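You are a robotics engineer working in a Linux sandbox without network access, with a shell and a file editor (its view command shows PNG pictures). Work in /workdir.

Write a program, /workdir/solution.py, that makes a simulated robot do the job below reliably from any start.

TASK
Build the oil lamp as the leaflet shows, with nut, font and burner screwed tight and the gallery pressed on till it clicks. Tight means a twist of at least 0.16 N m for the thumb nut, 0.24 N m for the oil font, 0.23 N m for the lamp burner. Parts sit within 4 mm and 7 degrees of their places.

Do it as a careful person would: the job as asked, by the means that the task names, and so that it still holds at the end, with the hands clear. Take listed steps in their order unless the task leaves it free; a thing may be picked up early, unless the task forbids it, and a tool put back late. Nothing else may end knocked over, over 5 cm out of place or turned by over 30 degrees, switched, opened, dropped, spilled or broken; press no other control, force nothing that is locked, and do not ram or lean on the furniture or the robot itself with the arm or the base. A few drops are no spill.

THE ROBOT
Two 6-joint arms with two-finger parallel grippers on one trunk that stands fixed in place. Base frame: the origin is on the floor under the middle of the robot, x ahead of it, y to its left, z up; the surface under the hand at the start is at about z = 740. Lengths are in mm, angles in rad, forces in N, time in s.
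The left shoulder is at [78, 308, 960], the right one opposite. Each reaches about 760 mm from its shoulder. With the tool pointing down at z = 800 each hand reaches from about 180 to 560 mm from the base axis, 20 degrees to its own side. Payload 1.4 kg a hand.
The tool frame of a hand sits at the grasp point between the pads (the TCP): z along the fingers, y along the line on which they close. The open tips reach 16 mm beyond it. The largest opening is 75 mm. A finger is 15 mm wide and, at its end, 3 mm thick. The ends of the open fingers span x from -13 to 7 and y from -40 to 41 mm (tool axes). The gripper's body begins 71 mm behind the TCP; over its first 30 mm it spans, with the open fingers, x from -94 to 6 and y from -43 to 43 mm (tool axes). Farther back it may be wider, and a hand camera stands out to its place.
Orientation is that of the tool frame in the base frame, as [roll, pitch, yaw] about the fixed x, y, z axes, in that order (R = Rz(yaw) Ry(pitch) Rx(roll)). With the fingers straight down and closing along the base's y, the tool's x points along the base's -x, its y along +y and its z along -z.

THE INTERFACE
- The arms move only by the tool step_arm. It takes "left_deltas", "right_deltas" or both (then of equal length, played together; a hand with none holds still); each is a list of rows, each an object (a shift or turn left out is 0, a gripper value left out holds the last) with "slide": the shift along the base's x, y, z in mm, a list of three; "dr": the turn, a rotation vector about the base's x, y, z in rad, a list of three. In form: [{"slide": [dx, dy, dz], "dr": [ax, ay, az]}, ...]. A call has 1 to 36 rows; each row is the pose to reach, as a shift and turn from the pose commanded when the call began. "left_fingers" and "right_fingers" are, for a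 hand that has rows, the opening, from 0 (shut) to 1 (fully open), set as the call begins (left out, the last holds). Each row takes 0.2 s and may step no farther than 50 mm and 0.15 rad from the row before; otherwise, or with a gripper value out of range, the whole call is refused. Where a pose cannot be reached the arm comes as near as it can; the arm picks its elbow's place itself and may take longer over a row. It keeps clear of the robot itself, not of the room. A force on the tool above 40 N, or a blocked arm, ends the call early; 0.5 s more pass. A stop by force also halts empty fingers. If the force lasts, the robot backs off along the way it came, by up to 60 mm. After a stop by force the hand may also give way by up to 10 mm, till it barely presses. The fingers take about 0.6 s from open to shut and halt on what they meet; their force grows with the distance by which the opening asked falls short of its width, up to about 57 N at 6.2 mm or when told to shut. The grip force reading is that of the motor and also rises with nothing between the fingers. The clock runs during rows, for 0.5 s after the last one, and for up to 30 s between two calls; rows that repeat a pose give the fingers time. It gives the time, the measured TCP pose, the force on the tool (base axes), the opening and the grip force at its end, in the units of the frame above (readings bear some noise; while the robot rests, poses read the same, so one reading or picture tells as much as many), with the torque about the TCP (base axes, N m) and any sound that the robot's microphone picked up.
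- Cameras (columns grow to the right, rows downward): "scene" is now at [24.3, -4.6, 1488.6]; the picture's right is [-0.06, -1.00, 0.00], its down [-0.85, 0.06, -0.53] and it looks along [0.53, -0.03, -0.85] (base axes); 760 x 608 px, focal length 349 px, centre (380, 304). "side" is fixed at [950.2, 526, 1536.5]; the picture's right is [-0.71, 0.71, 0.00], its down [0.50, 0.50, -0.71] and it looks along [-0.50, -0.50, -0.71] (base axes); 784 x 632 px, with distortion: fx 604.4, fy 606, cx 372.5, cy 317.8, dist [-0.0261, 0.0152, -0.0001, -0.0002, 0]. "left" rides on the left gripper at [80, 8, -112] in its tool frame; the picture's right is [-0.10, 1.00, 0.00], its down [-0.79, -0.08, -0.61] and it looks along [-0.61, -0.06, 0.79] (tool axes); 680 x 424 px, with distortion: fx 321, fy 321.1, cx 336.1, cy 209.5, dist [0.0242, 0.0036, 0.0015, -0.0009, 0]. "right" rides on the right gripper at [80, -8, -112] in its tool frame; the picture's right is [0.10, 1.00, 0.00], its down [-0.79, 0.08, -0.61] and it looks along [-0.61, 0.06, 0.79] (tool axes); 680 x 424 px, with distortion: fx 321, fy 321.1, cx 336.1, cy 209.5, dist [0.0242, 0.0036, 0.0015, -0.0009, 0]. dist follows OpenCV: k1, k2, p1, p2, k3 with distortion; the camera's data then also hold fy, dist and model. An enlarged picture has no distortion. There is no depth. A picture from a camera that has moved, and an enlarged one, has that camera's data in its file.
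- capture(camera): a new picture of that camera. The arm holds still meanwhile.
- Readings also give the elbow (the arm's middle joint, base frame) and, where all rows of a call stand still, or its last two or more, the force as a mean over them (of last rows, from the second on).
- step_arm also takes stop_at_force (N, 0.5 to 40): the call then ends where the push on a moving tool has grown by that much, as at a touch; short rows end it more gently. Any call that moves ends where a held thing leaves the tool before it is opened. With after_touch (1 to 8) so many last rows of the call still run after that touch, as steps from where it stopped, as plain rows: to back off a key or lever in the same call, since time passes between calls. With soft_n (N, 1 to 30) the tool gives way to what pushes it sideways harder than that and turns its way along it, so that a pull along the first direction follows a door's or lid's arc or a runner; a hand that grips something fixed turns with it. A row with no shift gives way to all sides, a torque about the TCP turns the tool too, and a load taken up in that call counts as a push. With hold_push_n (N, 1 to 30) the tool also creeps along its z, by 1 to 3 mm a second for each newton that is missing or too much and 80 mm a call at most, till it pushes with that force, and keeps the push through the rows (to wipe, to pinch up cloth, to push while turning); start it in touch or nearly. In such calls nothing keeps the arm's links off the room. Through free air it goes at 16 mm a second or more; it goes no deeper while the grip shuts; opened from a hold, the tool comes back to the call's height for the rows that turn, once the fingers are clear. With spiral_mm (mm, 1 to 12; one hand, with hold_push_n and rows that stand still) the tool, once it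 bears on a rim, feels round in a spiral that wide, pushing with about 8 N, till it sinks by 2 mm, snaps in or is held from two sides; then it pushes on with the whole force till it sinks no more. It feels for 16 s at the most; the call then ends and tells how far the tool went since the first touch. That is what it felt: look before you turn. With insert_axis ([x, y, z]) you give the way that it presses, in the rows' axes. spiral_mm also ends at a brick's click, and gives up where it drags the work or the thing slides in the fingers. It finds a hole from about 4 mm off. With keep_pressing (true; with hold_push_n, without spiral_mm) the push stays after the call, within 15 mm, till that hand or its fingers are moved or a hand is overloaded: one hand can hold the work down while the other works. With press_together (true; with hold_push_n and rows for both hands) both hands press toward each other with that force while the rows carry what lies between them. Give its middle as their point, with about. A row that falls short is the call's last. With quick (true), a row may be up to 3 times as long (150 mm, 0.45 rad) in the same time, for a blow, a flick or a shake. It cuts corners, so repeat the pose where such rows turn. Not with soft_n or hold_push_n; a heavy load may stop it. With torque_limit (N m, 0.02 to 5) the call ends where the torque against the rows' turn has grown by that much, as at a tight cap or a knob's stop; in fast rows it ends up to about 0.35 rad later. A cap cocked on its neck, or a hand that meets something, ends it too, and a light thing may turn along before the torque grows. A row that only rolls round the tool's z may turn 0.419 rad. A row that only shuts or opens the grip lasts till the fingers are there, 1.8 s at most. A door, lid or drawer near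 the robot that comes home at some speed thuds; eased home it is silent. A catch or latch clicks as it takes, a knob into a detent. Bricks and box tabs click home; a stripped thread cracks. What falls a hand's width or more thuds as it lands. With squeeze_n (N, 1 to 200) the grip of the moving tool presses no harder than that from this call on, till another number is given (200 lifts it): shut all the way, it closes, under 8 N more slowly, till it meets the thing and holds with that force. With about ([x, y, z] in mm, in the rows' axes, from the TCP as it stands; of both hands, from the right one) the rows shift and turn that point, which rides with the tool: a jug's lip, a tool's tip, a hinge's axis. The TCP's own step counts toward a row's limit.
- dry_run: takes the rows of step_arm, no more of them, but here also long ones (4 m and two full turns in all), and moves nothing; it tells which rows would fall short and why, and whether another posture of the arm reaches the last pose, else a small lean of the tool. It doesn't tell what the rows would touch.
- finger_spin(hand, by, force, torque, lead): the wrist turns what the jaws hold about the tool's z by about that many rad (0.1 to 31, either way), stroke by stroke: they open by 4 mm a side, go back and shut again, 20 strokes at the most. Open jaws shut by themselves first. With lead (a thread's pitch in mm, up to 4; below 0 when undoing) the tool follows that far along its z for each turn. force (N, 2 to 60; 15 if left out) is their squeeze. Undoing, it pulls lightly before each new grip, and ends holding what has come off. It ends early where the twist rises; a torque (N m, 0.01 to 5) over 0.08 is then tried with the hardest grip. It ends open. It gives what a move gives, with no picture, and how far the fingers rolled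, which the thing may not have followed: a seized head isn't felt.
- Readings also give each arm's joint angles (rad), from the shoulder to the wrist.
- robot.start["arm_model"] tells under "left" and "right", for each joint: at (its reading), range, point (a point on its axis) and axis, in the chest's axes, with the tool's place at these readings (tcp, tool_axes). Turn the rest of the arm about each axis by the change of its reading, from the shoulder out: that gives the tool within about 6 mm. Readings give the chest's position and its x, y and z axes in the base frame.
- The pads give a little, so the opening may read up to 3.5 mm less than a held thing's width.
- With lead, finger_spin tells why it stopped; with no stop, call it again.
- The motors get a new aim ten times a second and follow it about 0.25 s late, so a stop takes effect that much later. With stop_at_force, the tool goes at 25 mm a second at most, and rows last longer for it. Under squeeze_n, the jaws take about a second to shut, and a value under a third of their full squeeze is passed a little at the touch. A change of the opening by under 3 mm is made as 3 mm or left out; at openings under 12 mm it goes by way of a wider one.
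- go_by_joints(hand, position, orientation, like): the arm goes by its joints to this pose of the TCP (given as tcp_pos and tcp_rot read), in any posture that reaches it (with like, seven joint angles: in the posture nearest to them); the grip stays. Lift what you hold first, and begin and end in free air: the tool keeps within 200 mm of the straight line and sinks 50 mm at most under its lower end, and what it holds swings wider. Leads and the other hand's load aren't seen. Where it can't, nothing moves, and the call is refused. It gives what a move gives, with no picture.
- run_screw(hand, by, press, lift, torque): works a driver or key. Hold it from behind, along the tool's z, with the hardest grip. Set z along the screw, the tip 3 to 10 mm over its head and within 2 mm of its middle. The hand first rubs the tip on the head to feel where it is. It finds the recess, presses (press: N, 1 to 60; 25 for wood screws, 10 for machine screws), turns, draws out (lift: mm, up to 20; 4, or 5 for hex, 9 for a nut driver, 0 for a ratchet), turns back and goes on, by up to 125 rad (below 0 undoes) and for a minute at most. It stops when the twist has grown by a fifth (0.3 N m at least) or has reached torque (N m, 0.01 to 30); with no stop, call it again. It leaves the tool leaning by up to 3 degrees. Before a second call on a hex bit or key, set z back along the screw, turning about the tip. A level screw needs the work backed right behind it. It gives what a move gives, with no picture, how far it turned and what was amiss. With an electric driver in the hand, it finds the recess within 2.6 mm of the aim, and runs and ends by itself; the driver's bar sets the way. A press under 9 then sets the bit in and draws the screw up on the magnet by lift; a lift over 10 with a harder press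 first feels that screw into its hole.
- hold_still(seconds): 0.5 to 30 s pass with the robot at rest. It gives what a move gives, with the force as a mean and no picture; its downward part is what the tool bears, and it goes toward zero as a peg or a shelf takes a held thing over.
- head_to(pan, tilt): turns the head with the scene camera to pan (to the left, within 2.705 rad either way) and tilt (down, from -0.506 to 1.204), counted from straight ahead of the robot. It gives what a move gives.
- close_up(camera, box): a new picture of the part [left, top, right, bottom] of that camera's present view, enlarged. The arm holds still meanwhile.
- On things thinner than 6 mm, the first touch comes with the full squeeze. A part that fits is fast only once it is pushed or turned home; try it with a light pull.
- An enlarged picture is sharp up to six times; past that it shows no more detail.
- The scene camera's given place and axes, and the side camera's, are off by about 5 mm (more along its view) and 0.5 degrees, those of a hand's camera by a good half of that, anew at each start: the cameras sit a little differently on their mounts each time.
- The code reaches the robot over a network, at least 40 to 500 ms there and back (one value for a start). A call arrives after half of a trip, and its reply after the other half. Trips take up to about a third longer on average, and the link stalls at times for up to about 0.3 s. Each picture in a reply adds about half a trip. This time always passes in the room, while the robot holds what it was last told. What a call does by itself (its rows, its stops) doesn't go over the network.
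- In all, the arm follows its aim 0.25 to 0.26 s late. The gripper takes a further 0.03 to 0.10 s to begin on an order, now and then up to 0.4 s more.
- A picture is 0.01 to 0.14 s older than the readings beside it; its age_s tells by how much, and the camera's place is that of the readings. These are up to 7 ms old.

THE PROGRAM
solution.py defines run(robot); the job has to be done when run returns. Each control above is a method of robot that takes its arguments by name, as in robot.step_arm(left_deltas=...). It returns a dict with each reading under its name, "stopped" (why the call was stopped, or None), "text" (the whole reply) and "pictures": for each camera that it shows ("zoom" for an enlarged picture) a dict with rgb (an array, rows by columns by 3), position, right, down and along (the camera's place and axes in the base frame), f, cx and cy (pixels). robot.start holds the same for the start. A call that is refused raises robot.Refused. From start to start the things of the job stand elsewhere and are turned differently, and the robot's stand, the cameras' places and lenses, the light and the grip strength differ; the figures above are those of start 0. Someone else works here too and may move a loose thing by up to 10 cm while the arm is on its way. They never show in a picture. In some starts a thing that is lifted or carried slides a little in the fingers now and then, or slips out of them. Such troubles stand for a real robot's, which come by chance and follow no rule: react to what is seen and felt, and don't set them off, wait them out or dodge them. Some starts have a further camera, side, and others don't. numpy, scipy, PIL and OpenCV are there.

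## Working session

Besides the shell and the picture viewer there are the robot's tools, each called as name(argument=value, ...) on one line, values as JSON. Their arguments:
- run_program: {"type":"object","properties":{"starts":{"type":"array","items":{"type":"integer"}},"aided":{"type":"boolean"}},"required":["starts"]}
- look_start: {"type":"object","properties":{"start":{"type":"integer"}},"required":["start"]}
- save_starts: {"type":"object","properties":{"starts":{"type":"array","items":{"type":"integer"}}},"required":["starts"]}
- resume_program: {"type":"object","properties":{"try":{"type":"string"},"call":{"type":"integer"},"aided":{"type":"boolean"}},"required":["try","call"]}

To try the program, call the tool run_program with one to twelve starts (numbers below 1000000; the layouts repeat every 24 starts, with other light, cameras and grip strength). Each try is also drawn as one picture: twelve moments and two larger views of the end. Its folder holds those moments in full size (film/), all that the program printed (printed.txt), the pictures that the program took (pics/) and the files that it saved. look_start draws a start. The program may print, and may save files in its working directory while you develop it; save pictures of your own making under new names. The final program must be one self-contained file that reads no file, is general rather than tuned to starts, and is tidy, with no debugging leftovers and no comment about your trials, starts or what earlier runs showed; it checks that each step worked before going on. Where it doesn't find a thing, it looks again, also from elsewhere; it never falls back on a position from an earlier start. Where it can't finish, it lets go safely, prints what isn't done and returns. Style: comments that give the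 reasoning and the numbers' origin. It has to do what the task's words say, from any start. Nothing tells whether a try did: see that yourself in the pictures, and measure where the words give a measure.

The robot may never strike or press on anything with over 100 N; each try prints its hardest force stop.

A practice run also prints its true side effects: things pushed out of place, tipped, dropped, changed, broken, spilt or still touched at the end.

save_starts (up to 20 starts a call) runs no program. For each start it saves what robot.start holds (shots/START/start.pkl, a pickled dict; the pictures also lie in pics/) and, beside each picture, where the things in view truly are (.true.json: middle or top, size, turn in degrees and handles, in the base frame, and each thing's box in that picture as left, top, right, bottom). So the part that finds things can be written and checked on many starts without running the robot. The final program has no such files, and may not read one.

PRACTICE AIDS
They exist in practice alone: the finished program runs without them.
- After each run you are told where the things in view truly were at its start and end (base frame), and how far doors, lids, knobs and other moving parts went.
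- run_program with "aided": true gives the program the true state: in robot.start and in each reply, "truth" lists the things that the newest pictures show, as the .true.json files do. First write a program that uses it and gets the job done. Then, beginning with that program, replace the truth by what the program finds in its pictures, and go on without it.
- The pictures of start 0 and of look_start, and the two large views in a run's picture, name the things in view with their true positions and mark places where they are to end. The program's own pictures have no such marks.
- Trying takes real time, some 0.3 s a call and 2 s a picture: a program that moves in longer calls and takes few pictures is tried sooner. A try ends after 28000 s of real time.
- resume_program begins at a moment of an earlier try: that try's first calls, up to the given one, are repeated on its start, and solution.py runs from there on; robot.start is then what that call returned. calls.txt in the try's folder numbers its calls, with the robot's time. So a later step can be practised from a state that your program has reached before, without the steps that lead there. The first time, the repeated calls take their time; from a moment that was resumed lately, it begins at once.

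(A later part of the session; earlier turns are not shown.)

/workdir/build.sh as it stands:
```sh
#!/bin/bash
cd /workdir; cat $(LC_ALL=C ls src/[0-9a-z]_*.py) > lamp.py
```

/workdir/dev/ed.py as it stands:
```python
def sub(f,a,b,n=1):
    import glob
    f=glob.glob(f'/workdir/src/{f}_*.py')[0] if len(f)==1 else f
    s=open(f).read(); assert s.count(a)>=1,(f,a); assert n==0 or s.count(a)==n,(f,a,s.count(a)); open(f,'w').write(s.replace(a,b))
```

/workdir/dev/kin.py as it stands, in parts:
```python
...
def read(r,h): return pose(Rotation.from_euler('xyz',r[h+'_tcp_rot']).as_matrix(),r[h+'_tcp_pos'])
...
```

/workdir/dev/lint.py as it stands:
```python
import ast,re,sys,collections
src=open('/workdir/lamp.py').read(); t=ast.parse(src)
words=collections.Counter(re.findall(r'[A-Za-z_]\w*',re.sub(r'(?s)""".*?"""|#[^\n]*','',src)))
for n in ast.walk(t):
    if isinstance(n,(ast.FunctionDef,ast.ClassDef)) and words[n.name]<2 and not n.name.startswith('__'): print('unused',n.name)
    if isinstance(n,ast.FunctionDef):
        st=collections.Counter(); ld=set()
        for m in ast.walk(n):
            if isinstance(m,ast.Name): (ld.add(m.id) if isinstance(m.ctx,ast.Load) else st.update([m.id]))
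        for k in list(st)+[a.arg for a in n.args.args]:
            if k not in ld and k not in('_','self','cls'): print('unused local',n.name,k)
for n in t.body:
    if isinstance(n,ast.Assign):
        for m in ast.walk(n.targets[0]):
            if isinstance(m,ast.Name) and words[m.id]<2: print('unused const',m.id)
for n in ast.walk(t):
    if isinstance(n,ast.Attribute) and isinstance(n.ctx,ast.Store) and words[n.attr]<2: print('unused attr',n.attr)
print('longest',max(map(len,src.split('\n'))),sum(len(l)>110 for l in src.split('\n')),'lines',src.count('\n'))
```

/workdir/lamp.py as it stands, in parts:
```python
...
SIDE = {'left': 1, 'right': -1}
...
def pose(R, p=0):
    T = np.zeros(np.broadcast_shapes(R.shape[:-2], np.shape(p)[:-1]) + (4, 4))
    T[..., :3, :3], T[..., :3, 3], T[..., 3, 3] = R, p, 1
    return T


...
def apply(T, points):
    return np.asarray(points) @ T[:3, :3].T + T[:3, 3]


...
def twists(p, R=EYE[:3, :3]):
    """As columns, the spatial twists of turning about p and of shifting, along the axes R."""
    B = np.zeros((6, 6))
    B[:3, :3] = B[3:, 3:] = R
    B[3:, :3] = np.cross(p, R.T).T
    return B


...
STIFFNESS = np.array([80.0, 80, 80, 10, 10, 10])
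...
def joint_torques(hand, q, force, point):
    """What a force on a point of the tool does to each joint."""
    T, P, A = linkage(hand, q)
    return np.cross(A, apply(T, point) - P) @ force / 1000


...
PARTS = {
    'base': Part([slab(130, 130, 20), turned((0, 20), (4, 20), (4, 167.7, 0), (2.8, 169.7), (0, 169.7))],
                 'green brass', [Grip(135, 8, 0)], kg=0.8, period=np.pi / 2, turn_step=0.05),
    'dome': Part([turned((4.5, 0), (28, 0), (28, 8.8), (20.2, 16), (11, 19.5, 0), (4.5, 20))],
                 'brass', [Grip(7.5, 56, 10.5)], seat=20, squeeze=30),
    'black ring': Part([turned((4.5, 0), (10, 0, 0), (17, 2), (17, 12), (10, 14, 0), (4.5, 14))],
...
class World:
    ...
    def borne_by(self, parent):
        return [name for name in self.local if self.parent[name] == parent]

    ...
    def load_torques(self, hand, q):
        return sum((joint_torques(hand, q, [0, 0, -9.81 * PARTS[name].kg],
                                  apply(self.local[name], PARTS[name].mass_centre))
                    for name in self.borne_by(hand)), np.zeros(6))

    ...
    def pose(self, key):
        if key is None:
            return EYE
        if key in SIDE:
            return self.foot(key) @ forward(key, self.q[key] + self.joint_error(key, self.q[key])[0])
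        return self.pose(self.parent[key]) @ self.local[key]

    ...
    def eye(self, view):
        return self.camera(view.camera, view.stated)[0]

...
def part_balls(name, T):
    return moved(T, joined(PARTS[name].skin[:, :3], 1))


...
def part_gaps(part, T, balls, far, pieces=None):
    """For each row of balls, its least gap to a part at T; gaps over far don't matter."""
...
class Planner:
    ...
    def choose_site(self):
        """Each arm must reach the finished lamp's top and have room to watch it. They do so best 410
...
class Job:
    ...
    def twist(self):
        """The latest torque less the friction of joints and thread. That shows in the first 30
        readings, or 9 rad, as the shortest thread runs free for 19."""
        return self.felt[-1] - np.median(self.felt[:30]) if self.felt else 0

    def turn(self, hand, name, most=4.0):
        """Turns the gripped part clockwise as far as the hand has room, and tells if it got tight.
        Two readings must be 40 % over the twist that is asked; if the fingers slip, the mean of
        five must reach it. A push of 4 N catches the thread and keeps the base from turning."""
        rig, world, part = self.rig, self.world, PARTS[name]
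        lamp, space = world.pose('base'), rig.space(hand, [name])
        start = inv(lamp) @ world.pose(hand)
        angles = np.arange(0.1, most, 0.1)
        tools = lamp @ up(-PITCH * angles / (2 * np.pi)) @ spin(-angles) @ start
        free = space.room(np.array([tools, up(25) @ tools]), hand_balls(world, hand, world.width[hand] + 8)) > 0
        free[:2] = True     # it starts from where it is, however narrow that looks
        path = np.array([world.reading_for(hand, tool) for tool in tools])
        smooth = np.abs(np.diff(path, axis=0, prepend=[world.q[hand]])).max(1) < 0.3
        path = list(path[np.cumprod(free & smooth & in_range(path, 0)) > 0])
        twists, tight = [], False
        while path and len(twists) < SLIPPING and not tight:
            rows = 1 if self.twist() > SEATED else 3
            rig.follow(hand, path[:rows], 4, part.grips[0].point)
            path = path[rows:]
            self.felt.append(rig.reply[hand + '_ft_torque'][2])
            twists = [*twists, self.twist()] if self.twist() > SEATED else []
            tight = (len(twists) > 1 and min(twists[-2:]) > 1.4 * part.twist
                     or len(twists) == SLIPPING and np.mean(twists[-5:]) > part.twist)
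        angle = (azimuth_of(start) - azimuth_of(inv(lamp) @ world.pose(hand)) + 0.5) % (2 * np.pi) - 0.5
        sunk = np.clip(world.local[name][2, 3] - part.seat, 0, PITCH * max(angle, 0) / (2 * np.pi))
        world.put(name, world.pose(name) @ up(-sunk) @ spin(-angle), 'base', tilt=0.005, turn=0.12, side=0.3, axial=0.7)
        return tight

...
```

```bash
cd /workdir; for s in 75 82 83; do echo == $s; awk '/PICK font/{p=1} p&&/add\/put_on\/(look_twice|line_up)|settled|put_on\/glide/{print} /TURN font/{if(p&&seen)exit} /look_twice/{if(p)seen=1} /DONE site_base/{p=0;seen=0}' runs/036_start$s/log.txt | sed 's/base:.*max move/ /; s/\/follow.*call//' | cut -c1-150 | tail -34; done
```

```text
== 75
 654   831 LOOK#654 right add/put_on/look_twice/look shade:0.83 chimn:0.79 wick:0.70 burne:0.73   (0.5, 'wick') | font [ -1.   -7.1 188.6] [0.  1.1]
 655   831 LOOK#655 left add/put_on/look_twice/look leafl:0.99 block:0.94 crown:0.94 galle:0.80 sprea:0.95   (0.1, 'spreader') | font [ -1.   -7.1 188
 656   834   mv l 2 add/put_on/glide F [-5.   3.4 -5.7] Mz 0.11 w 26.0 59.8
 657   834 LOOK#657 right add/put_on/line_up/look_twice/look shade:0.79 chimn:0.72 wick:0.77 burne:0.69   (0.3, 'font') | font [ -1.   -6.7 179.6] [0.
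 658   834 LOOK#658 left add/put_on/line_up/look_twice/look leafl:0.90 block:0.95 crown:0.94 galle:0.88 sprea:0.87   (0.5, 'font') | font [ -1.8  -6.9
 659   836   mv l 3 add/put_on/line_up/settle/glide F [-0.8 -0.9 -0.6] Mz -0.01 w 26.0 60.1
 660   836   mv l 2 add/put_on/line_up/settle/glide F [ 6.5 -4.8  0.6] Mz -0.03 w 26.0 60.3
 661   837   mv l 2 add/put_on/line_up/settle/glide F [ 0.4  0.5 -2.5] Mz -0.01 w 26.0 59.6
 662   838   mv l 1 add/put_on/line_up/settle/glide F [ 3.  -3.5 -0.7] Mz 0.03 w 26.0 60.5
 663   839   mv l 1 add/put_on/line_up/settle/glide F [-0.1 -0.8  0.8] Mz 0.01 w 26.0 59.8
 664   840   mv l 1 add/put_on/line_up/settle/glide F [ 1.1 -0.3 -1.4] Mz -0.01 w 26.0 59.6
 664   840   settled 6 [-1.7 -0.1 -1.2] bias [ 1.   8.1 -3.5 21.1  1.6  0.7]
 665   841   mv l 5 add/put_on/glide F [ 1.1 -1.1  0.7] Mz 0.02 w 26.0 60.0
 666   841 LOOK#666 right add/put_on/look_twice/look shade:0.80 wick:0.79 burne:0.75 bead:0.81 cup:0.71 nut:0.79 font:0.86 | max move (0.3, 'nut') | f
 667   841 LOOK#667 left add/put_on/look_twice/look leafl:0.90 block:0.93 crown:0.93 galle:0.88 sprea:0.87 cup:0.95 nut:0.81 font:0.86 | max move (0.4
 668   843   mv l 2 add/put_on/glide F [-3.9  3.9 -5. ] Mz 0.02 w 26.0 59.6
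 669   843 LOOK#669 right add/put_on/line_up/look_twice/look shade:0.83 wick:0.74 burne:0.72   (0.4, 'font') | font [ -1.4  -1.8 174.9] [0.4 0.2]
 670   843 LOOK#670 left add/put_on/line_up/look_twice/look leafl:0.95 block:0.94 crown:0.93 galle:0.83 sprea:0.78 cup:1.00 nut:0.86 font:0.86 | max m
 671   845   mv l 2 add/put_on/line_up/settle/glide F [ 2.  -1.5 -0.4] Mz 0.01 w 26.0 59.8
 672   846   mv l 1 add/put_on/line_up/settle/glide F [-4.4  4.9 -4.8] Mz -0.14 w 26.0 60.2
 672   846   settled 2 [ 0.2 -0.3 -0.6] bias [ 1.5  7.7 -1.8 22.3  0.7  1.8]
 673   847   mv l 5 add/put_on/glide F [ 1.4 -2.4  2.5] Mz 0.0 w 26.0 59.4
 674   847 LOOK#674 right add/put_on/look_twice/look shade:0.83 wick:0.79 burne:0.70 bead:0.81 cup:0.68 nut:0.77 font:0.85 | max move (0.4, 'font') | 
 675   847 LOOK#675 left add/put_on/look_twice/look leafl:0.91 block:0.91 crown:0.92 galle:0.88 sprea:0.87 cup:0.91 nut:0.90 font:0.84 | max move (0.2
 676   849   mv l 2 add/put_on/glide F [ 0.2 -0.9 -1.4] Mz 0.02 w 26.0 60.4
 677   849 LOOK#677 right add/put_on/line_up/look_twice/look shade:0.82 wick:0.72 burne:0.69   (0.2, 'font') | font [  0.2   0.1 174. ] [-0.1 -0.1]
 678   849 LOOK#678 left add/put_on/line_up/look_twice/look leafl:0.94 block:0.92 crown:0.93 galle:0.85 sprea:0.85 cup:0.95 nut:0.86 font:0.85 | max m
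 679   850   mv l 1 add/put_on/line_up/settle/glide F [-0.2  0.2 -0.2] Mz 0.0 w 26.0 59.9
 680   851   mv l 1 add/put_on/line_up/settle/glide F [ 0.5 -0.1 -1.1] Mz 0.0 w 26.0 59.8
 681   852   mv l 1 add/put_on/line_up/settle/glide F [ 3.  -1.7 -0.6] Mz -0.04 w 26.0 60.1
 681   852   settled 3 [ 0.4 -0.   0.6] bias [ 1.3  7.5  2.5 21.5 -0.2  2. ]
 682   853   mv l 4 add/put_on/glide F [ 2.8 -3.7  0.9] Mz 0.04 w 26.0 60.7
 683   853 LOOK#683 right add/put_on/look_twice/look shade:0.83 wick:0.77 burne:0.72 bead:0.81 cup:0.67 nut:0.76 font:0.87 | max move (0.2, 'nut') | f
 684   853 LOOK#684 left add/put_on/look_twice/look leafl:0.95 block:0.94 crown:0.93 galle:0.87 sprea:0.91 cup:0.96 nut:0.87 font:0.86 | max move (0.6
== 82
 640  1004   settled 0 [ 0.9 -0.6  2.2] bias [ 0.1  0.9  0.2 -1.  -0.4 -0.8]
 645  1010   settled 3 [-0.5  0.  -0.4] bias [-0.8  0.9  6.3 -7.5 -3.  -2.4]
 655  1024 LOOK#655 right add/put_on/look_twice/look shade:0.68 chimn:0.79 wick:0.91   (0.5, 'font') | font [ -3.4  -4.4 185.2] [0.2 0.5]
 656  1024 LOOK#656 left add/put_on/look_twice/look leafl:0.98 block:0.93 crown:0.90 burne:0.72 cup:0.94 nut:0.82 font:0.89 | max move (0.1, 'nut') | 
 657  1028   mv l 2 add/put_on/glide F [ 6.8 -5.1  1.9] Mz -0.1 w 26.2 59.8
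 658  1028 LOOK#658 right add/put_on/line_up/look_twice/look shade:0.67 chimn:0.79 wick:0.87   (0.6, 'font') | font [ -2.5  -4.2 176.9] [0.2 1. ]
 659  1028 LOOK#659 left add/put_on/line_up/look_twice/look leafl:0.93 holde:0.86 block:0.92 crown:0.93 burne:0.78 cup:0.95 nut:0.75 font:0.92 | max m
 660  1031   mv l 2 add/put_on/line_up/settle/glide F [ 1.5 -0.8 -1.1] Mz 0.02 w 26.2 60.1
 661  1032   mv l 1 add/put_on/line_up/settle/glide F [-4.3  3.3 -4.5] Mz -0.06 w 26.2 59.7
 662  1033   mv l 1 add/put_on/line_up/settle/glide F [ 1.1 -0.2 -1.4] Mz -0.02 w 26.2 59.6
 663  1034   mv l 1 add/put_on/line_up/settle/glide F [ 0.2 -0.1 -2. ] Mz -0.01 w 26.2 60.8
 664  1035   mv l 1 add/put_on/line_up/settle/glide F [ 1.  -3.4 -0.3] Mz 0.07 w 26.2 60.5
 665  1036   mv l 1 add/put_on/line_up/settle/glide F [-2.   1.1 -3.2] Mz 0.01 w 26.2 60.3
 665  1036   settled 6 [ 0.2 -0.4 -0.4] bias [ 1.   2.5  9.8  3.2 -0.6 -1.8]
 666  1038   mv l 5 add/put_on/glide F [ 0.7 -1.2  0.2] Mz 0.02 w 26.2 60.0
 667  1038 LOOK#667 right add/put_on/look_twice/look shade:0.70 chimn:0.77 wick:0.87 sprea:0.71 bead:0.77 cup:0.69 nut:0.78 font:0.85 | max move (0.3,
 668  1038 LOOK#668 left add/put_on/look_twice/look leafl:0.95 holde:0.85 block:0.94 crown:0.95 burne:0.72   (0.5, 'nut') | font [ -0.4  -0.9 165.2] [
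== 83
 676   883   settled 1 [ 0.3  0.3 -2.1] bias [-0.1 -1.1 -4.9  1.2  0.7  1.8]
 680   887   settled 2 [-0.6  0.4 -0.5] bias [ 0.3 -3.2  4.7 -3.7  0.9  1.4]
 690   899 LOOK#690 right add/put_on/look_twice/look shade:0.85 burne:0.70   (0.8, 'font') | font [  4.1  -3.5 189.6] [-1.8  1.7]
 691   899 LOOK#691 left add/put_on/look_twice/look leafl:0.87 holde:0.87 block:0.91 crown:0.81 galle:0.89 chimn:0.79   (0.1, 'nut') | font [  4.   -3
 692   901   mv l 2 add/put_on/glide F [-4.1  3.  -3.5] Mz 0.01 w 26.4 53.8
 693   901 LOOK#693 right add/put_on/line_up/look_twice/look shade:0.93 burne:0.70   (0.2, 'font') | font [  4.1  -3.1 180.7] [-1.2  1.1]
 694   901 LOOK#694 left add/put_on/line_up/look_twice/look leafl:0.96 holde:0.83 block:0.94 crown:0.72 galle:0.89 chimn:0.74   (0.2, 'font') | font [
 695   903   mv l 3 add/put_on/line_up/settle/glide F [ 2.2 -2.5 -0.6] Mz -0.06 w 26.4 54.0
 696   904   mv l 2 add/put_on/line_up/settle/glide F [-0.7  0.3  2.6] Mz 0.04 w 26.4 53.8
 697   905   mv l 2 add/put_on/line_up/settle/glide F [-3.   4.  -3.7] Mz -0.09 w 26.4 53.7
 698   906   mv l 2 add/put_on/line_up/settle/glide F [ 0.1 -0.9 -1.6] Mz 0.04 w 26.4 53.9
 699   907   mv l 1 add/put_on/line_up/settle/glide F [ 0.4  0.5 -1.5] Mz -0.02 w 26.4 54.3
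 700   908   mv l 1 add/put_on/line_up/settle/glide F [ 1.  -0.5 -0.5] Mz -0.07 w 26.4 53.9
 700   908   settled 6 [-0.5  0.8 -1. ] bias [ 1.2  2.9  9.  11.5  1.1  3.6]
 701   910   mv l 5 add/put_on/glide F [-1.  -1.   3.3] Mz 0.0 w 26.4 53.7
 702   910 LOOK#702 right add/put_on/look_twice/look shade:0.82 burne:0.71 bead:0.74 cup:0.61 nut:0.83 font:0.83 | max move (0.5, 'font') | font [  1.
 703   910 LOOK#703 left add/put_on/look_twice/look leafl:0.95 holde:0.86 galle:0.88 chimn:0.74 cup:0.97 nut:0.87 font:0.88 | max move (0.3, 'font') |
 704   911   mv l 2 add/put_on/glide F [-1.2 -0.2 -3.1] Mz -0.01 w 26.4 53.6
 705   911 LOOK#705 right add/put_on/line_up/look_twice/look shade:0.91 burne:0.70   (0.7, 'font') | font [  0.7  -0.8 172.2] [-0.5  0.1]
 706   911 LOOK#706 left add/put_on/line_up/look_twice/look leafl:0.93 holde:0.84 galle:0.87 chimn:0.72 cup:1.00 nut:0.82 font:0.87 | max move (0.5, '
 707   913   mv l 1 add/put_on/line_up/settle/glide F [-5.1  5.5 -5.7] Mz -0.08 w 26.4 53.9
 708   914   mv l 1 add/put_on/line_up/settle/glide F [-2.4  1.7 -3. ] Mz 0.03 w 26.4 53.9
 709   914   mv l 1 add/put_on/line_up/settle/glide F [ 2.1 -1.5  1.6] Mz 0.05 w 26.4 53.8
 710   915   mv l 1 add/put_on/line_up/settle/glide F [ 4.7 -3.8 -0.7] Mz 0.0 w 26.4 54.0
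 711   916   mv l 1 add/put_on/line_up/settle/glide F [-0.5  0.9 -2.3] Mz 0.05 w 26.4 53.8
 712   917   mv l 1 add/put_on/line_up/settle/glide F [-2.9  1.3 -3. ] Mz -0.02 w 26.4 53.7
 712   917   settled 6 [-0.5  1.2 -0.3] bias [-1.   3.2  7.3 15.2 -0.7  2.4]
 713   918   mv l 5 add/put_on/glide F [-0.1  0.4  2. ] Mz 0.0 w 26.4 53.8
 714   918 LOOK#714 right add/put_on/look_twice/look shade:0.89 burne:0.69 bead:0.72 cup:0.57 nut:0.81 font:0.84 | max move (0.6, 'font') | font [ -0.
 715   918 LOOK#715 left add/put_on/look_twice/look leafl:0.94 holde:0.82 galle:0.85 chimn:0.69 cup:0.98 nut:0.75 font:0.90 | max move (0.4, 'font') |
```

```bash
cd /workdir; for s in 75 82 83 79 80 93; do echo == $s; awk '/PICK font/{p=1} p&&/LOOK.*left.*look_twice|settled|put_on\/glide|lower/{print} /TURN font/{if(p&&seen)exit} /look_twice/{if(p)seen=1} /DONE site_base/{p=0;seen=0}' runs/036_start$s/log.txt | sed 's/look_twice\/look.*| font/ /; s/\/follow.*call//' | cut -c1-120 | tail -n +4 | head -24; done
```

```text
== 75
 656   834   mv l 2 add/put_on/glide F [-5.   3.4 -5.7] Mz 0.11 w 26.0 59.8
 658   834 LOOK#658 left add/put_on/line_up/  [ -1.8  -6.9 179.8] [0.3 1.3]
 664   840   settled 6 [-1.7 -0.1 -1.2] bias [ 1.   8.1 -3.5 21.1  1.6  0.7]
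 665   841   mv l 5 add/put_on/glide F [ 1.1 -1.1  0.7] Mz 0.02 w 26.0 60.0
 667   841 LOOK#667 left add/put_on/  [ -0.8  -1.8 168.8] [0.2 0.4]
 668   843   mv l 2 add/put_on/glide F [-3.9  3.9 -5. ] Mz 0.02 w 26.0 59.6
 670   843 LOOK#670 left add/put_on/line_up/  [ -1.6  -2.8 175.7] [0.5 0.5]
 672   846   settled 2 [ 0.2 -0.3 -0.6] bias [ 1.5  7.7 -1.8 22.3  0.7  1.8]
 673   847   mv l 5 add/put_on/glide F [ 1.4 -2.4  2.5] Mz 0.0 w 26.0 59.4
 675   847 LOOK#675 left add/put_on/  [ -0.2  -0.9 168.3] [-0.   0.2]
 676   849   mv l 2 add/put_on/glide F [ 0.2 -0.9 -1.4] Mz 0.02 w 26.0 60.4
 678   849 LOOK#678 left add/put_on/line_up/  [ -0.   -0.  174.1] [ 0.1 -0. ]
 681   852   settled 3 [ 0.4 -0.   0.6] bias [ 1.3  7.5  2.5 21.5 -0.2  2. ]
 682   853   mv l 4 add/put_on/glide F [ 2.8 -3.7  0.9] Mz 0.04 w 26.0 60.7
 684   853 LOOK#684 left add/put_on/  [  0.7   0.1 164.1] [0.1 0.1]
 685   855   mv l 3 add/put_on/lower/glide F [-2.9  1.8 -0.1] Mz 0.12 w 26.0 59.7
== 82
 657  1028   mv l 2 add/put_on/glide F [ 6.8 -5.1  1.9] Mz -0.1 w 26.2 59.8
 659  1028 LOOK#659 left add/put_on/line_up/  [ -2.9  -4.3 176.6] [0.3 0.9]
 665  1036   settled 6 [ 0.2 -0.4 -0.4] bias [ 1.   2.5  9.8  3.2 -0.6 -1.8]
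 666  1038   mv l 5 add/put_on/glide F [ 0.7 -1.2  0.2] Mz 0.02 w 26.2 60.0
 668  1038 LOOK#668 left add/put_on/  [ -0.4  -0.9 165.2] [-0.2  0.1]
 669  1041   mv l 4 add/put_on/lower/glide F [ 4.3 -4.4  1.4] Mz 0.06 w 26.2 60.1
== 83
 692   901   mv l 2 add/put_on/glide F [-4.1  3.  -3.5] Mz 0.01 w 26.4 53.8
 694   901 LOOK#694 left add/put_on/line_up/  [  4.2  -2.8 180.4] [-1.3  1. ]
 700   908   settled 6 [-0.5  0.8 -1. ] bias [ 1.2  2.9  9.  11.5  1.1  3.6]
 701   910   mv l 5 add/put_on/glide F [-1.  -1.   3.3] Mz 0.0 w 26.4 53.7
 703   910 LOOK#703 left add/put_on/  [  1.2  -1.3 168.6] [-0.6  0.5]
 704   911   mv l 2 add/put_on/glide F [-1.2 -0.2 -3.1] Mz -0.01 w 26.4 53.6
 706   911 LOOK#706 left add/put_on/line_up/  [  0.9  -0.8 171.8] [-0.4  0.3]
 712   917   settled 6 [-0.5  1.2 -0.3] bias [-1.   3.2  7.3 15.2 -0.7  2.4]
 713   918   mv l 5 add/put_on/glide F [-0.1  0.4  2. ] Mz 0.0 w 26.4 53.8
 715   918 LOOK#715 left add/put_on/  [  0.3  -0.2 165.2] [-0.3  0.2]
 716   921   mv l 4 add/put_on/lower/glide F [-0.2 -0.6  0.1] Mz 0.0 w 26.4 54.3
== 79
  66   132   settled 1 [1.8 1.2 0.1] bias [ 0.1  2.   8.2 -2.4 -0.6  0.2]
  70   137   settled 2 [ 0.2 -0.2 -0.6] bias [ 1.4  3.6  6.8 -5.5 -1.6  0.6]
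  79   152   settled 3 [2.5 2.2 1.8] bias [ 1.1  1.6  0.  -6.4 -1.5  0.7]
 109   202   settled 1 [1.4 0.9 2.2] bias [ 0.3 -0.8 -2.2  0.2  0.5  0.2]
 113   206   settled 2 [0.6 0.3 0.4] bias [ 0.2  0.9 -4.5  2.4  0.9  2. ]
 121   221   settled 1 [-0.8  0.3 -1.6] bias [-0.2  1.1 -3.   0.5 -0.2  1.8]
 129   232   settled 1 [ 1.  -2.1  0. ] bias [-1.1 -0.9  0.8 -1.3  0.2  1.6]
 132   235   settled 1 [ 0.2  0.6 -0.7] bias [-1.3  0.5 -1.4 -0.1 -0.4  1.5]
 139   245   settled 1 [0.8 1.5 0.4] bias [-1.1  0.2 -0.9 -2.  -0.6  0.9]
 161   283   settled 0 [ 1.2 -2.1 -0.2] bias [ 1.1  1.6  0.  -6.4 -1.5  0.7]
 166   289   settled 3 [-0.6  0.5 -0.4] bias [ 1.   4.  -0.8 -2.2 -2.  -0.7]
 176   301   settled 3 [ 0.7 -0.6  1.6] bias [ 2.1 -4.7 -0.8 -2.1 -0.3  2.5]
 198   336   settled 1 [ 0.5 -0.2  2.2] bias [ 2.2 -4.2 -3.3 -0.1  0.5  1.8]
 202   340   settled 2 [-0.5 -0.2 -0.4] bias [ 1.8 -0.6 -6.8  6.8 -0.2  0.8]
 748  1043   settled 0 [ 0.  -1.5  2.2] bias [ 0.7  1.  -7.1  3.6  0.8  1.3]
 751  1047   settled 1 [-0.7 -0.2  0.1] bias [ 0.5  0.8 -7.   4.4  0.1  0. ]
 761  1059 LOOK#761 left add/put_on/  [  3.   -0.5 190.4] [-1.1  0.2]
 762  1062   mv l 2 add/put_on/glide F [ 4.1 -4.2  1.4] Mz 0.03 w 26.5 57.4
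 764  1062 LOOK#764 left add/put_on/line_up/  [  4.5  -0.8 178.4] [-1.1  0.2]
 770  1069   settled 6 [-0.6  0.5 -0.6] bias [ 1.9  9.3 -3.7 14.9 -0.2  0. ]
 771  1070   mv l 5 add/put_on/glide F [-7.1  7.5 -6.1] Mz -0.01 w 26.5 56.7
 773  1070 LOOK#773 left add/put_on/  [  0.1   0.5 162. ] [ 0.1 -0.2]
 774  1072   mv l 2 add/put_on/lower/glide F [ 0.6 -1.   0.7] Mz 0.02 w 26.5 57.2
== 80
 597   793   mv l 3 add/put_on/glide F [-4.8  4.5 -4.2] Mz -0.03 w 25.8 58.3
 599   793 LOOK#599 left add/put_on/line_up/  [ -2.4  -3.5 178.5] [0.7 0.8]
 605   800   settled 6 [-0.3 -0.  -1.2] bias [ 2.4  9.5 -1.9 14.  -1.5  0.8]
 606   802   mv l 5 add/put_on/glide F [ 0.8 -2.4  0.3] Mz 0.02 w 25.8 57.9
 608   802 LOOK#608 left add/put_on/  [ -0.8  -0.3 166.2] [0.3 0.2]
 609   804   mv l 2 add/put_on/lower/glide F [-3.6  2.  -1.8] Mz 0.01 w 25.8 58.0
 610   804   mv l 2 add/put_on/lower/glide F [ 0.5 -0.6 -0.3] Mz 0.04 w 25.8 58.2
== 93
 728   966   mv l 2 add/put_on/glide F [ 1.5 -0.9 -0.2] Mz -0.01 w 26.0 59.7
 730   966 LOOK#730 left add/put_on/line_up/  [  3.1  -0.  179. ] [-1.3  0.3]
 736   973   settled 6 [ 0.7  1.  -1.5] bias [-3.   5.6  3.7 24.   0.5 -3.5]
 737   974   mv l 5 add/put_on/glide F [-1.1 -0.2  3.8] Mz 0.05 w 26.0 60.1
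 739   974 LOOK#739 left add/put_on/  [  1.1  -0.2 167.5] [-0.5  0. ]
 740   976   mv l 2 add/put_on/lower/glide F [-2.1  1.4  5.5] Mz -0.03 w 26.0 59.6
 741   981   mv l 18 add/put_on/lower F [-1.7 -0.9 -2. ] Mz 0.03 w 26.0 59.8
 742   982   mv l 2 add/put_on/lower/glide F [-4.7  4.7 -0.3] Mz -0.15 w 26.0 59.8
 743   983   mv l 2 add/put_on/lower/glide F [-2.5  2.  -0.6] Mz -0.08 w 26.0 59.6
```

```bash
cd /workdir; grep -n "kg" lamp.py | cut -c1-170; grep -n "def load_torques" -A10 lamp.py; cat > dev/t24.py <<'E'
"""mass of each part from the learned bias"""
from h import *
import lamp,re,collections
sys.modules['lamp']=lamp
out=collections.defaultdict(list)
for d in sorted(glob.glob('/workdir/runs/036_*')):
    snaps={}
    with open(d+'/snaps.pkl','rb') as f:
        while True:
            try: s=pickle.load(f)
            except EOFError: break
            if s['tag'].startswith('add/put_on/look_twice'): snaps[s['n']]=s['after']
    bias=None
    for l in open(d+'/log.txt'):
        m=re.search(r'settled (\d+) .* bias \[(.*)\]',l)
        if m: bias=np.array(m.group(2).split(),float)/1e3; k=int(m.group(1)); at=int(l.split()[0])
        m=re.search(r'LOOK#(\d+) .* add/put_on/look_twice',l)
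        if m and bias is not None and k>=3 and 0<int(m.group(1))-at<3:
            W=snaps[int(m.group(1))]
            for h in SIDE:
                for n in W.borne_by(h):
                    ff=-W.load_torques(h,W.q[h])/STIFFNESS; J=np.array([joint_torques(h,W.q[h],e,W.local[n][:3,3]) for e in np.eye(3)])
                    a,b=J@ff,J@bias
                    out[n].append(round(float(PARTS[n].kg*(1+a@b/(a@a))),3) if PARTS[n].kg else (1e3*b).round(1))
            bias=None
for n in out: print(n,PARTS[n].kg,np.round(np.median(out[n],0),3),out[n] if PARTS[n].kg else '')
E
cd dev; python t24.py
```

```text
212:    kg = np.array([0, 1.2, 0.9, 0.45, 0.4, 0.8])
213:    moments = np.array([kg[j:] @ (middles[j:] - P[j]) for j in range(6)])
409:    def __init__(self, pieces, colours, grips=(), seat=0.0, mouth=168.0, kg=0.0, squeeze=200,
414:        self.rest, self.twist, self.kg, self.squeeze = self.seat + thread, twist, kg, squeeze
462:                 'green brass', [Grip(135, 8, 0)], kg=0.8, period=np.pi / 2, turn_step=0.05),
481:                 'pale brass', [Grip(62, 27, 8), Grip(2.5, 34.6, 12.5)], seat=156, thread=4, twist=0.24, kg=0.3),
804:        return sum((joint_torques(hand, q, [0, 0, -9.81 * PARTS[name].kg],
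1619:        self.follow(hand, path, 9.81 * part.kg * resting, apply(world.local[self.held(hand)], part.mass_centre))
803:    def load_torques(self, hand, q):
804-        return sum((joint_torques(hand, q, [0, 0, -9.81 * PARTS[name].kg],
805-                                  apply(self.local[name], PARTS[name].mass_centre))
806-                    for name in self.borne_by(hand)), np.zeros(6))
807-
808-    def foot(self, hand):
809-        p = shoulder(hand) - [0, 0, 40]
810-        return shift(p) @ step_of(self.error[hand][FOOT]) @ shift(-p)
811-
812-    def joint_error(self, hand, q):
813-        """True less read joint angles, and the torques that bend the arm."""
dome 0.0 [ 2.6 -1.8  3.9] 
black ring 0.0 [0.3  0.25 0.8 ] 
stem 0.0 [ 1.7 -0.9  2.8] 
brass ring 0.0 [ 1.15 -0.2   2.35] 
bead 0.0 [0.7 0.7 1.4] 
cup 0.0 [ 1.7  -1.45  3.8 ] 
nut 0.0 [ 1.2  -1.05  2.25] 
font 0.3 0.192 [0.188, 0.193, 0.208, 0.17, 0.164, 0.21, 0.2, 0.194, 0.192, 0.202, 0.179, 0.184, 0.179, 0.193, 0.186]
holder 0.0 [1.   1.55 4.3 ] 
burner 0.0 [0.45 0.15 2.55] 
wick 0.0 [-0.2  0.1  0.7] 
gallery 0.0 [0.45 0.65 3.15] 
spreader 0.0 [0.  0.2 1.3] 
chimney 0.0 [ 1.2 -0.9  3.9] 
shade 0.0 [ 6.  -4.5 11.3] 
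crown 0.0 [0.2 0.5 2.2] 
```

```bash
cd /workdir/dev; python - <<'E'
s=open('t24.py').read()
s=s.replace("ff=-W.load_torques(h,W.q[h])/STIFFNESS;","ff=-joint_torques(h,W.q[h],[0,0,-9.81],apply(W.local[n],PARTS[n].mass_centre))/STIFFNESS;")
s=s.replace("round(float(PARTS[n].kg*(1+a@b/(a@a))),3) if PARTS[n].kg else (1e3*b).round(1)","round(float(PARTS[n].kg+a@b/(a@a)),3)").replace("out[n] if PARTS[n].kg else ''","out[n]")
open('t24.py','w').write(s)
E
python t24.py; sed -n 400,520p ../lamp.py
```

```text
dome 0.0 0.103 [0.103, 0.076, 0.104, 0.092, 0.114, 0.055, 0.089, 0.134, 0.111, 0.128, 0.087, 0.107, 0.052]
black ring 0.0 0.017 [0.021, -0.008, -0.012, 0.014, 0.001, 0.04, 0.006, 0.064, 0.025, 0.02]
stem 0.0 0.067 [0.053, 0.084, 0.079, 0.063, 0.101, 0.095, 0.041, 0.055, 0.082, 0.021, 0.071, 0.052]
brass ring 0.0 0.058 [0.051, -0.024, 0.071, 0.074, 0.085, 0.059, 0.058, 0.067, 0.037, 0.056]
bead 0.0 0.046 [0.07, 0.023, 0.039, 0.046, 0.023, 0.025, 0.091, 0.058, 0.058, 0.053, -0.005]
cup 0.0 0.089 [0.099, 0.073, 0.058, 0.09, 0.064, 0.078, 0.099, 0.088, 0.1, 0.064, 0.094, 0.108]
nut 0.0 0.057 [0.063, 0.063, 0.036, 0.038, 0.066, 0.054, 0.052, 0.059, 0.077, 0.038, 0.109, 0.055]
font 0.3 0.192 [0.188, 0.193, 0.208, 0.17, 0.164, 0.21, 0.2, 0.194, 0.192, 0.202, 0.179, 0.184, 0.179, 0.193, 0.186]
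holder 0.0 0.091 [0.088, 0.052, 0.084, 0.094, 0.094, 0.081, 0.122, 0.099, 0.077, 0.127, 0.11, 0.076]
burner 0.0 0.05 [0.082, 0.041, 0.043, 0.029, 0.027, 0.048, 0.046, 0.069, 0.053, 0.089, 0.069, 0.056]
wick 0.0 0.018 [0.014, -0.015, -0.017, 0.096, -0.035, 0.027, 0.044, 0.023]
gallery 0.0 0.056 [0.053, 0.055, 0.037, 0.058, 0.065, 0.085, 0.055, 0.094, 0.062, 0.04]
spreader 0.0 0.022 [0.022, 0.021, 0.029, -0.017, 0.029, 0.024, 0.021, -0.015, 0.061, 0.024, 0.018]
chimney 0.0 0.061 [0.061, 0.058, 0.05, 0.056, 0.051, 0.091, 0.064, 0.06, 0.107, 0.068, 0.065]
shade 0.0 0.163 [0.165, 0.157, 0.174, 0.129, 0.163, 0.202, 0.134, 0.091, 0.161, 0.164, 0.174]
crown 0.0 0.035 [0.025, 0.045, 0.031, 0.035, 0.041, 0.088, 0.034]
class Part:
    """A thing's shape and how to handle it. Its frame has z along its axis, from its foot.

    seat is the height of its foot over the table in the finished lamp, mouth the height at
    which it begins to go on. A part with a twist is screwed down the last mm, its thread.
    period is the turn after which it looks the same, 0 if it is round. A search turns it in
    steps of turn_step, which is finer for faint edges and for the plate's close pairs of edges.
    """

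    def __init__(self, pieces, colours, grips=(), seat=0.0, mouth=168.0, kg=0.0, squeeze=200,
                 thread=0.0, twist=0.0, period=0.0, reversible=False, glass=False, turn_step=0.13):
        self.pieces, self.colours, self.grips = pieces, colours.split(), grips
        # Sight puts a part on the lamp 1.4 to 3 mm above its true height, and all goes by sight.
        self.seat, self.mouth = seat and seat + 2, mouth + 2
        self.rest, self.twist, self.kg, self.squeeze = self.seat + thread, twist, kg, squeeze
        self.period, self.reversible, self.glass = period, reversible, glass
        self.turn_step = turn_step
        self.body = [(shape, P) for shape, P in pieces if P[2, 2] > 0.8]
        self.trim = [(shape, P) for shape, P in pieces if P[2, 2] <= 0.8]       # spokes, knob
        corners = np.vstack([apply(P, shape.points) for shape, P in pieces])
        self.height, self.radius = corners[:, 2].max(), norm(corners[:, :2]).max()
        self.middle = np.array([0, 0, self.height / 2])
        self.reach = norm(corners - self.middle).max()
        self.spacing = np.clip(self.reach / 6, 3, 10)
        self.skin = self.surface(self.spacing)
        # The centre of mass, as an integral over the surface (Gauss), and its height over the
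        # table for each degree of tilt: the part comes to rest in the dips of that curve.
        z, nz = self.surface(self.spacing / 3)[:, [2, 5]].T
        self.mass_centre = np.array([0, 0, (z * z * nz).sum() / (2 * z * nz).sum()])
        rim = np.vstack([apply(P, shape.points) for shape, P in self.body]) - self.mass_centre
        tilts = np.arange(181)[:, None] * DEG
        self.rise = (norm(rim[:, :2]) * np.sin(tilts) - rim[:, 2] * np.cos(tilts)).max(1)

    def surface(self, spacing):
        skins = [(shape.skin(spacing), P) for shape, P in self.pieces]
        return np.vstack([np.c_[apply(P, s[:, :3]), s[:, 3:] @ P[:3, :3].T] for s, P in skins])

    def resting_tilt(self, tilt, rocking=2):
        """The tilt at which it comes to rest when it is let go at a tilt, if it rocks by so
        many degrees on the way."""
        k = round(tilt / DEG)
        while True:
            lower = min(range(max(0, k - rocking), min(180, k + rocking) + 1), key=lambda j: self.rise[j])
            if self.rise[lower] >= self.rise[k]:
                return k * DEG
            k = lower

    def lying(self, R, xy=(0, 0), floor=TABLE):
        """Its pose when it is turned by R and touches the floor, its centre of mass over xy."""
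        height = np.interp(tilt_of(R) / DEG, np.arange(181), self.rise)
        return pose(R, joined(xy, floor + height) - R @ self.mass_centre)


def wall_grips(height, thickness, depth, radius):
    return [Grip(height, thickness, depth, side * radius) for side in (1, -1)]


# The profiles were measured in close pictures from several sides, the seats and mouths on the
# built lamp, the weights from the arm's sag. The parts stand in the leaflet's order. Low parts
# are held by the fingers' last 6 mm, to keep the tips off what lies below.
PARTS = {
    'base': Part([slab(130, 130, 20), turned((0, 20), (4, 20), (4, 167.7, 0), (2.8, 169.7), (0, 169.7))],
                 'green brass', [Grip(135, 8, 0)], kg=0.8, period=np.pi / 2, turn_step=0.05),
    'dome': Part([turned((4.5, 0), (28, 0), (28, 8.8), (20.2, 16), (11, 19.5, 0), (4.5, 20))],
                 'brass', [Grip(7.5, 56, 10.5)], seat=20, squeeze=30),
    'black ring': Part([turned((4.5, 0), (10, 0, 0), (17, 2), (17, 12), (10, 14, 0), (4.5, 14))],
                       'dark', [Grip(8, 34, 10.5)], seat=40, squeeze=30, reversible=True),
    'stem': Part([turned((4.5, 0), (13.4, 0), (19.9, 7.1, 0), (19.9, 17.8, 0), (11.5, 32.2, 0),
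                         (13.1, 38), (4.5, 38))],
                 'pale', [Grip(13, 40, 7)], seat=54, squeeze=30),
    'brass ring': Part([turned((4.5, 0), (8, 0, 0), (14, 2), (14, 10), (8, 12, 0), (4.5, 12))],
                       'brass', [Grip(7.5, 28, 10.5)], seat=92, squeeze=30, reversible=True),
    'bead': Part([turned((4.5, 0), (12.1, 0), (18.7, 6.2), (18.7, 17.8), (12.1, 24), (4.5, 24))],
                 'green', [Grip(12, 37.4, 8)], seat=104, squeeze=30, reversible=True),
    'cup': Part([turned((4.5, 0), (13, 0), (25, 6.7), (25, 14.1), (4.5, 14.1))],
                'brass', [Grip(10, 50, 10)], seat=128, squeeze=30),
    'nut': Part([turned((5.5, 0), (14, 0), (14, 12), (4.4, 12), (4.4, 1.2))],
                'pale blue', [Grip(7.5, 28, 10.5)], seat=143, thread=7, twist=0.16),
    'font': Part([turned((0, 0), (17.3, 0), (17.3, 5), (30.8, 13.2, 0), (33.2, 17.4, 0), (36, 27.4),
                         (33.2, 36.8, 0), (30.6, 42.8, 0), (21.4, 50, 0), (13.5, 50), (13.5, 71),
                         (12.6, 72), (9.4, 72), (9.4, 60), (0, 60))],
                 'pale brass', [Grip(62, 27, 8), Grip(2.5, 34.6, 12.5)], seat=156, thread=4, twist=0.24, kg=0.3),
    'holder': Part([turned((14.2, 0), (21.2, 0), (21.2, 11.8), (14.2, 11.8)),
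                    turned((52.2, 15.2), (62.8, 15.2), (62.8, 25.7), (61.1, 25.7), (58.8, 17.7),
                           (52.2, 17.7))]
                   + [bar(*ends, 1.5, (45 + 90 * k) * DEG) for k in range(4)
                      for ends in (((21, 6), (39, 6)), ((39, 6), (53, 15)))],
                   'brass', [Grip(8, 42.4, 10.5)] + wall_grips(22.5, 3, 12.5, 61.5),
                   seat=206, mouth=228, period=np.pi / 2),
    'burner': Part([turned((0, 0), (19.7, 0), (19.7, 16.2), (6, 16.2), (6, 39), (5.3, 41.5),
                           (4.1, 41.5), (4.1, 20), (0, 20)),
                    bar((19.7, 10), (29.5, 10), 1.3), bar((29.5, 10), (32.3, 10), 5.2)],
                   'brass', [Grip(10, 39.4, 9)], seat=218, mouth=228, thread=4, twist=0.23, period=2 * np.pi),
    'wick': Part([turned((6.5, 0), (9.1, 0), (9.1, 24), (6.5, 24))],
                 'pale', [Grip(16, 18.2, 9)], seat=234, mouth=259.5, squeeze=8, reversible=True),
    'gallery': Part([turned((10, 0), (24.2, 0), (24.2, 22), (22.6, 22), (22.6, 8), (10, 8))],
                    'copper', [Grip(14, 48.4, 8)], seat=234, mouth=258, squeeze=30),
    'spreader': Part([turned((0, 0), (2.7, 0), (2.7, 13.3), (7, 13.3), (7, 25.5), (9.1, 25.5),
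                             (9.1, 27.5), (0, 27.5))],
                     'pale blue', [Grip(25, 18.2, 9), Grip(18, 14, 10.5)], seat=245, mouth=259.5, squeeze=15),
    'chimney': Part([turned((17.7, 0), (19.7, 0), (19.7, 14, 0), (22.5, 26, 0), (22.5, 34.5, 0),
                            (15.9, 57, 0), (15.9, 112.2), (13.8, 112.2), (13.8, 57, 0), (17.7, 14, 0))],
                    'pale blue', [Grip(90, 31.8, 0)], seat=242, mouth=256, squeeze=30, glass=True, turn_step=0.07),
    'shade': Part([turned((54, 0), (57.2, 0), (57.2, 11.3), (52.4, 32.1, 0), (41.2, 51.3, 0),
                          (29.1, 61), (29.1, 76), (25.9, 76), (25.9, 58), (54, 11.3, 0))],
                  'pale', [Grip(69, 58.2, 9)] + wall_grips(6, 3.2, 9, 55.6), seat=224, mouth=231.7),
    'crown': Part([turned((22.1, 0), (24.5, 0), (24.5, 7), (29.8, 7), (29.8, 19), (27.3, 19))],
                  'brass', [Grip(14.5, 59.6, 10.5)], seat=293, mouth=300, squeeze=30),
    'block': Part([slab(50, 50, 20)], 'wood', period=np.pi / 2),
    'leaflet': Part([slab(4, 424, 303, pose(ry(31 * DEG)))], 'pale', period=2 * np.pi),
}
ORDER = [name for name, part in PARTS.items() if part.seat]

# The gripper, from the task's figures and its own camera's pictures: (z, thickness, back edge)
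# along a finger, whose front edge runs at x = 7.
FINGER_SECTIONS = np.array([(-62, 25, -62), (-18, 11, -30), (16, 3.5, -5)])
TIPS = np.array([7.0, 0, 16])       # where leaning fingertips touch
FINGER = Convex([(x, y, z) for z, thick, back in FINGER_SECTIONS for x in (7, back) for y in (0, thick)])
SLIDE = Convex(grid([-95, -40], [0, 25], [-62, -46]))
PALM = Convex([(x, y, z) for x in (-94, 6) for y in (-43, 43) for z in (-62, -88)])
MOTOR = Turned([(0, 0), (29, 0), (29, 100), (0, 100)])
```

```bash
cd /workdir/dev; cat > t25.py <<'E'
from h import *
import lamp
for d in sorted(glob.glob('/workdir/runs/036_*')):
    J,_=pickle.load(open(d+'/cp_prepare.pkl','rb')); J.planner.choose_site(); lane=J.planner.lane
    K,_=pickle.load(open(d+'/cp_site_base.pkl','rb')); W=K.world; B=W.pose('base')
    gaps=sorted((round(float(part_gaps(PARTS['base'],B,part_balls(n,W.pose(n))[None],99)[0])),n) for n in W.local if n not in('base','leaflet'))[:2]
    hop=[l.split('call ')[1][:60] for l in open(d+'/log.txt') if '/hop/' in l and ' mv ' in l]
    print(d[-2:],lane.round().tolist(),'landed',(B[:2,3]-lane[1]).round(),gaps,hop)
E
python t25.py
```

```text
73 [[468.0, 24.0], [420.0, 0.0]] landed [-4.  5.] [(12, 'gallery'), (42, 'chimney')] ['F [-1.9  0.7  0.9] Mz 0.09 w 7.6 50.8\n']
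74 [[542.0, 192.0], [380.0, 40.0]] landed [-6.  1.] [(38, 'bead'), (48, 'burner')] ['F [-6.1  4.3 -0.6] Mz 0.04 w 7.6 52.6\n']
75 [[412.0, 116.0], [380.0, 10.0]] landed [-2.  3.] [(40, 'gallery'), (74, 'spreader')] ['F [-2.3  1.8  0.6] Mz 0.12 w 7.4 60.3\n']
76 [[536.0, 116.0], [390.0, 0.0]] landed [-6.  0.] [(44, 'block'), (46, 'brass ring')] ['F [-2.4  0.9  0.6] Mz -0.03 w 7.6 51.6\n']
77 [[390.0, 198.0], [340.0, 60.0]] landed [-8.  4.] [(35, 'block'), (52, 'cup')] ['F [ 0.7 -1.1  3.7] Mz 0.04 w 7.6 55.9\n']
79 [[626.0, 61.0], [390.0, 0.0]] landed [-11.   7.] [(22, 'black ring'), (58, 'bead')] ['F [-5.5  5.1  2.8] Mz 0.01 w 7.0 56.5\n']
80 [[424.0, 13.0], [424.0, 13.0]] landed [0. 0.] [(34, 'cup'), (37, 'chimney')] []
81 [[707.0, 93.0], [420.0, 30.0]] landed [-4.  4.] [(30, 'brass ring'), (39, 'bead')] ['F [-1.1  2.9  4. ] Mz -0.09 w 7.5 54.3\n']
82 [[380.0, 125.0], [370.0, 60.0]] landed [-4. -1.] [(21, 'gallery'), (38, 'block')] ['F [ 0.  -0.6  0. ] Mz 0.04 w 7.6 60.2\n']
83 [[467.0, 37.0], [370.0, 20.0]] landed [-5. -0.] [(55, 'spreader'), (63, 'bead')] ['F [-0.3  0.1  0.3] Mz -0.03 w 0.0 41.9 stopped in row 12 (le', 'F [ 4.  -6.   1.4] Mz 0.11 w 7.5 54.2\n']
92 [[404.0, 177.0], [350.0, 40.0]] landed [-5.  0.] [(24, 'block'), (38, 'black ring')] ['F [ 0.8 -1.1 -0.2] Mz 0.08 w 7.4 58.7\n']
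93 [[534.0, 125.0], [380.0, 20.0]] landed [-8.  1.] [(32, 'crown'), (65, 'cup')] ['F [-6.5  2.6  0. ] Mz 0.09 w 7.4 60.2\n']
```

```bash
cd /workdir/dev; python - <<'E'
from ed import *
sub('2','mouth=168.0, kg=0.0, squeeze=200','mouth=168.0, kg=0.03, squeeze=200')
sub('2','seat=20, squeeze=30)','seat=20, kg=0.09, squeeze=30)')
sub('2','seat=54, squeeze=30)','seat=54, kg=0.05, squeeze=30)')
sub('2','seat=128, squeeze=30)','seat=128, kg=0.07, squeeze=30)')
sub('2','twist=0.24, kg=0.3)','twist=0.24, kg=0.18)')
sub('2','seat=206, mouth=228, period','seat=206, mouth=228, kg=0.08, period')
sub('2','mouth=259.5, squeeze=8, reversible','mouth=259.5, kg=0.005, squeeze=8, reversible')
sub('2','seat=245, mouth=259.5, squeeze=15)','seat=245, mouth=259.5, kg=0.01,\n                     squeeze=15)')
sub('2','seat=224, mouth=231.7)','seat=224, mouth=231.7, kg=0.15)')
sub('a','''        Two readings must be 40 % over the twist that is asked; if the fingers slip, the mean of
        five must reach it. A push of 4 N catches the thread and keeps the base from turning."""''','''        Two readings must be 40 % over the twist that is asked, or one by 0.25 N m, three times the
        friction's waver; if the fingers slip, the mean of five must reach it. A push of 4 N catches
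        the thread and keeps the base from turning."""''')
sub('a','''            tight = (len(twists) > 1 and min(twists[-2:]) > 1.4 * part.twist
''','''            tight = (len(twists) > 1 and min(twists[-2:]) > 1.4 * part.twist or self.twist() > part.twist + 0.25
''')
E
cd ..; ./build.sh; python dev/lint.py; grep -n "def joint_error" -A14 lamp.py; cd dev; python fake.py 3 | cut -c1-200
```

```text
unused local edges eye
unused local on_lamp hand
unused local on_site hand
unused local on_site name
unused local right_below hand
longest 120 34 lines 2641
813:    def joint_error(self, hand, q):
814-        """True less read joint angles, and the torques that bend the arm."""
815-        e = self.error[hand]
816-        torques = weight_torques(*linkage(hand, q + e[OFFSET])) + self.load_torques(hand, q)
817-        return e[OFFSET] + e[SAG] * torques + e[PLAY] * self.play[hand] + e[DRIFT], torques
818-
819-    def reading_for(self, hand, T):
820-        """The joint readings at which the tool truly is at T."""
821-        q = inverse(hand, inv(self.foot(hand)) @ T)
822-        return q - self.joint_error(hand, q - self.error[hand][OFFSET])[0]
823-
824-    def pose(self, key):
825-        if key is None:
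826-            return EYE
827-        if key in SIDE:
3 ok [] cpu 11 robot 1633s pics 304 strokes 0 site [379.61   9.93] burne/l26 base/l26 dome/l26 black/l26 stem/l26 brass/l14 bead/l26 cup/l32 nut/l26 [l5 4.0] font/l44 [l20 2.5] holde/r26 burne/l26 [l2
```

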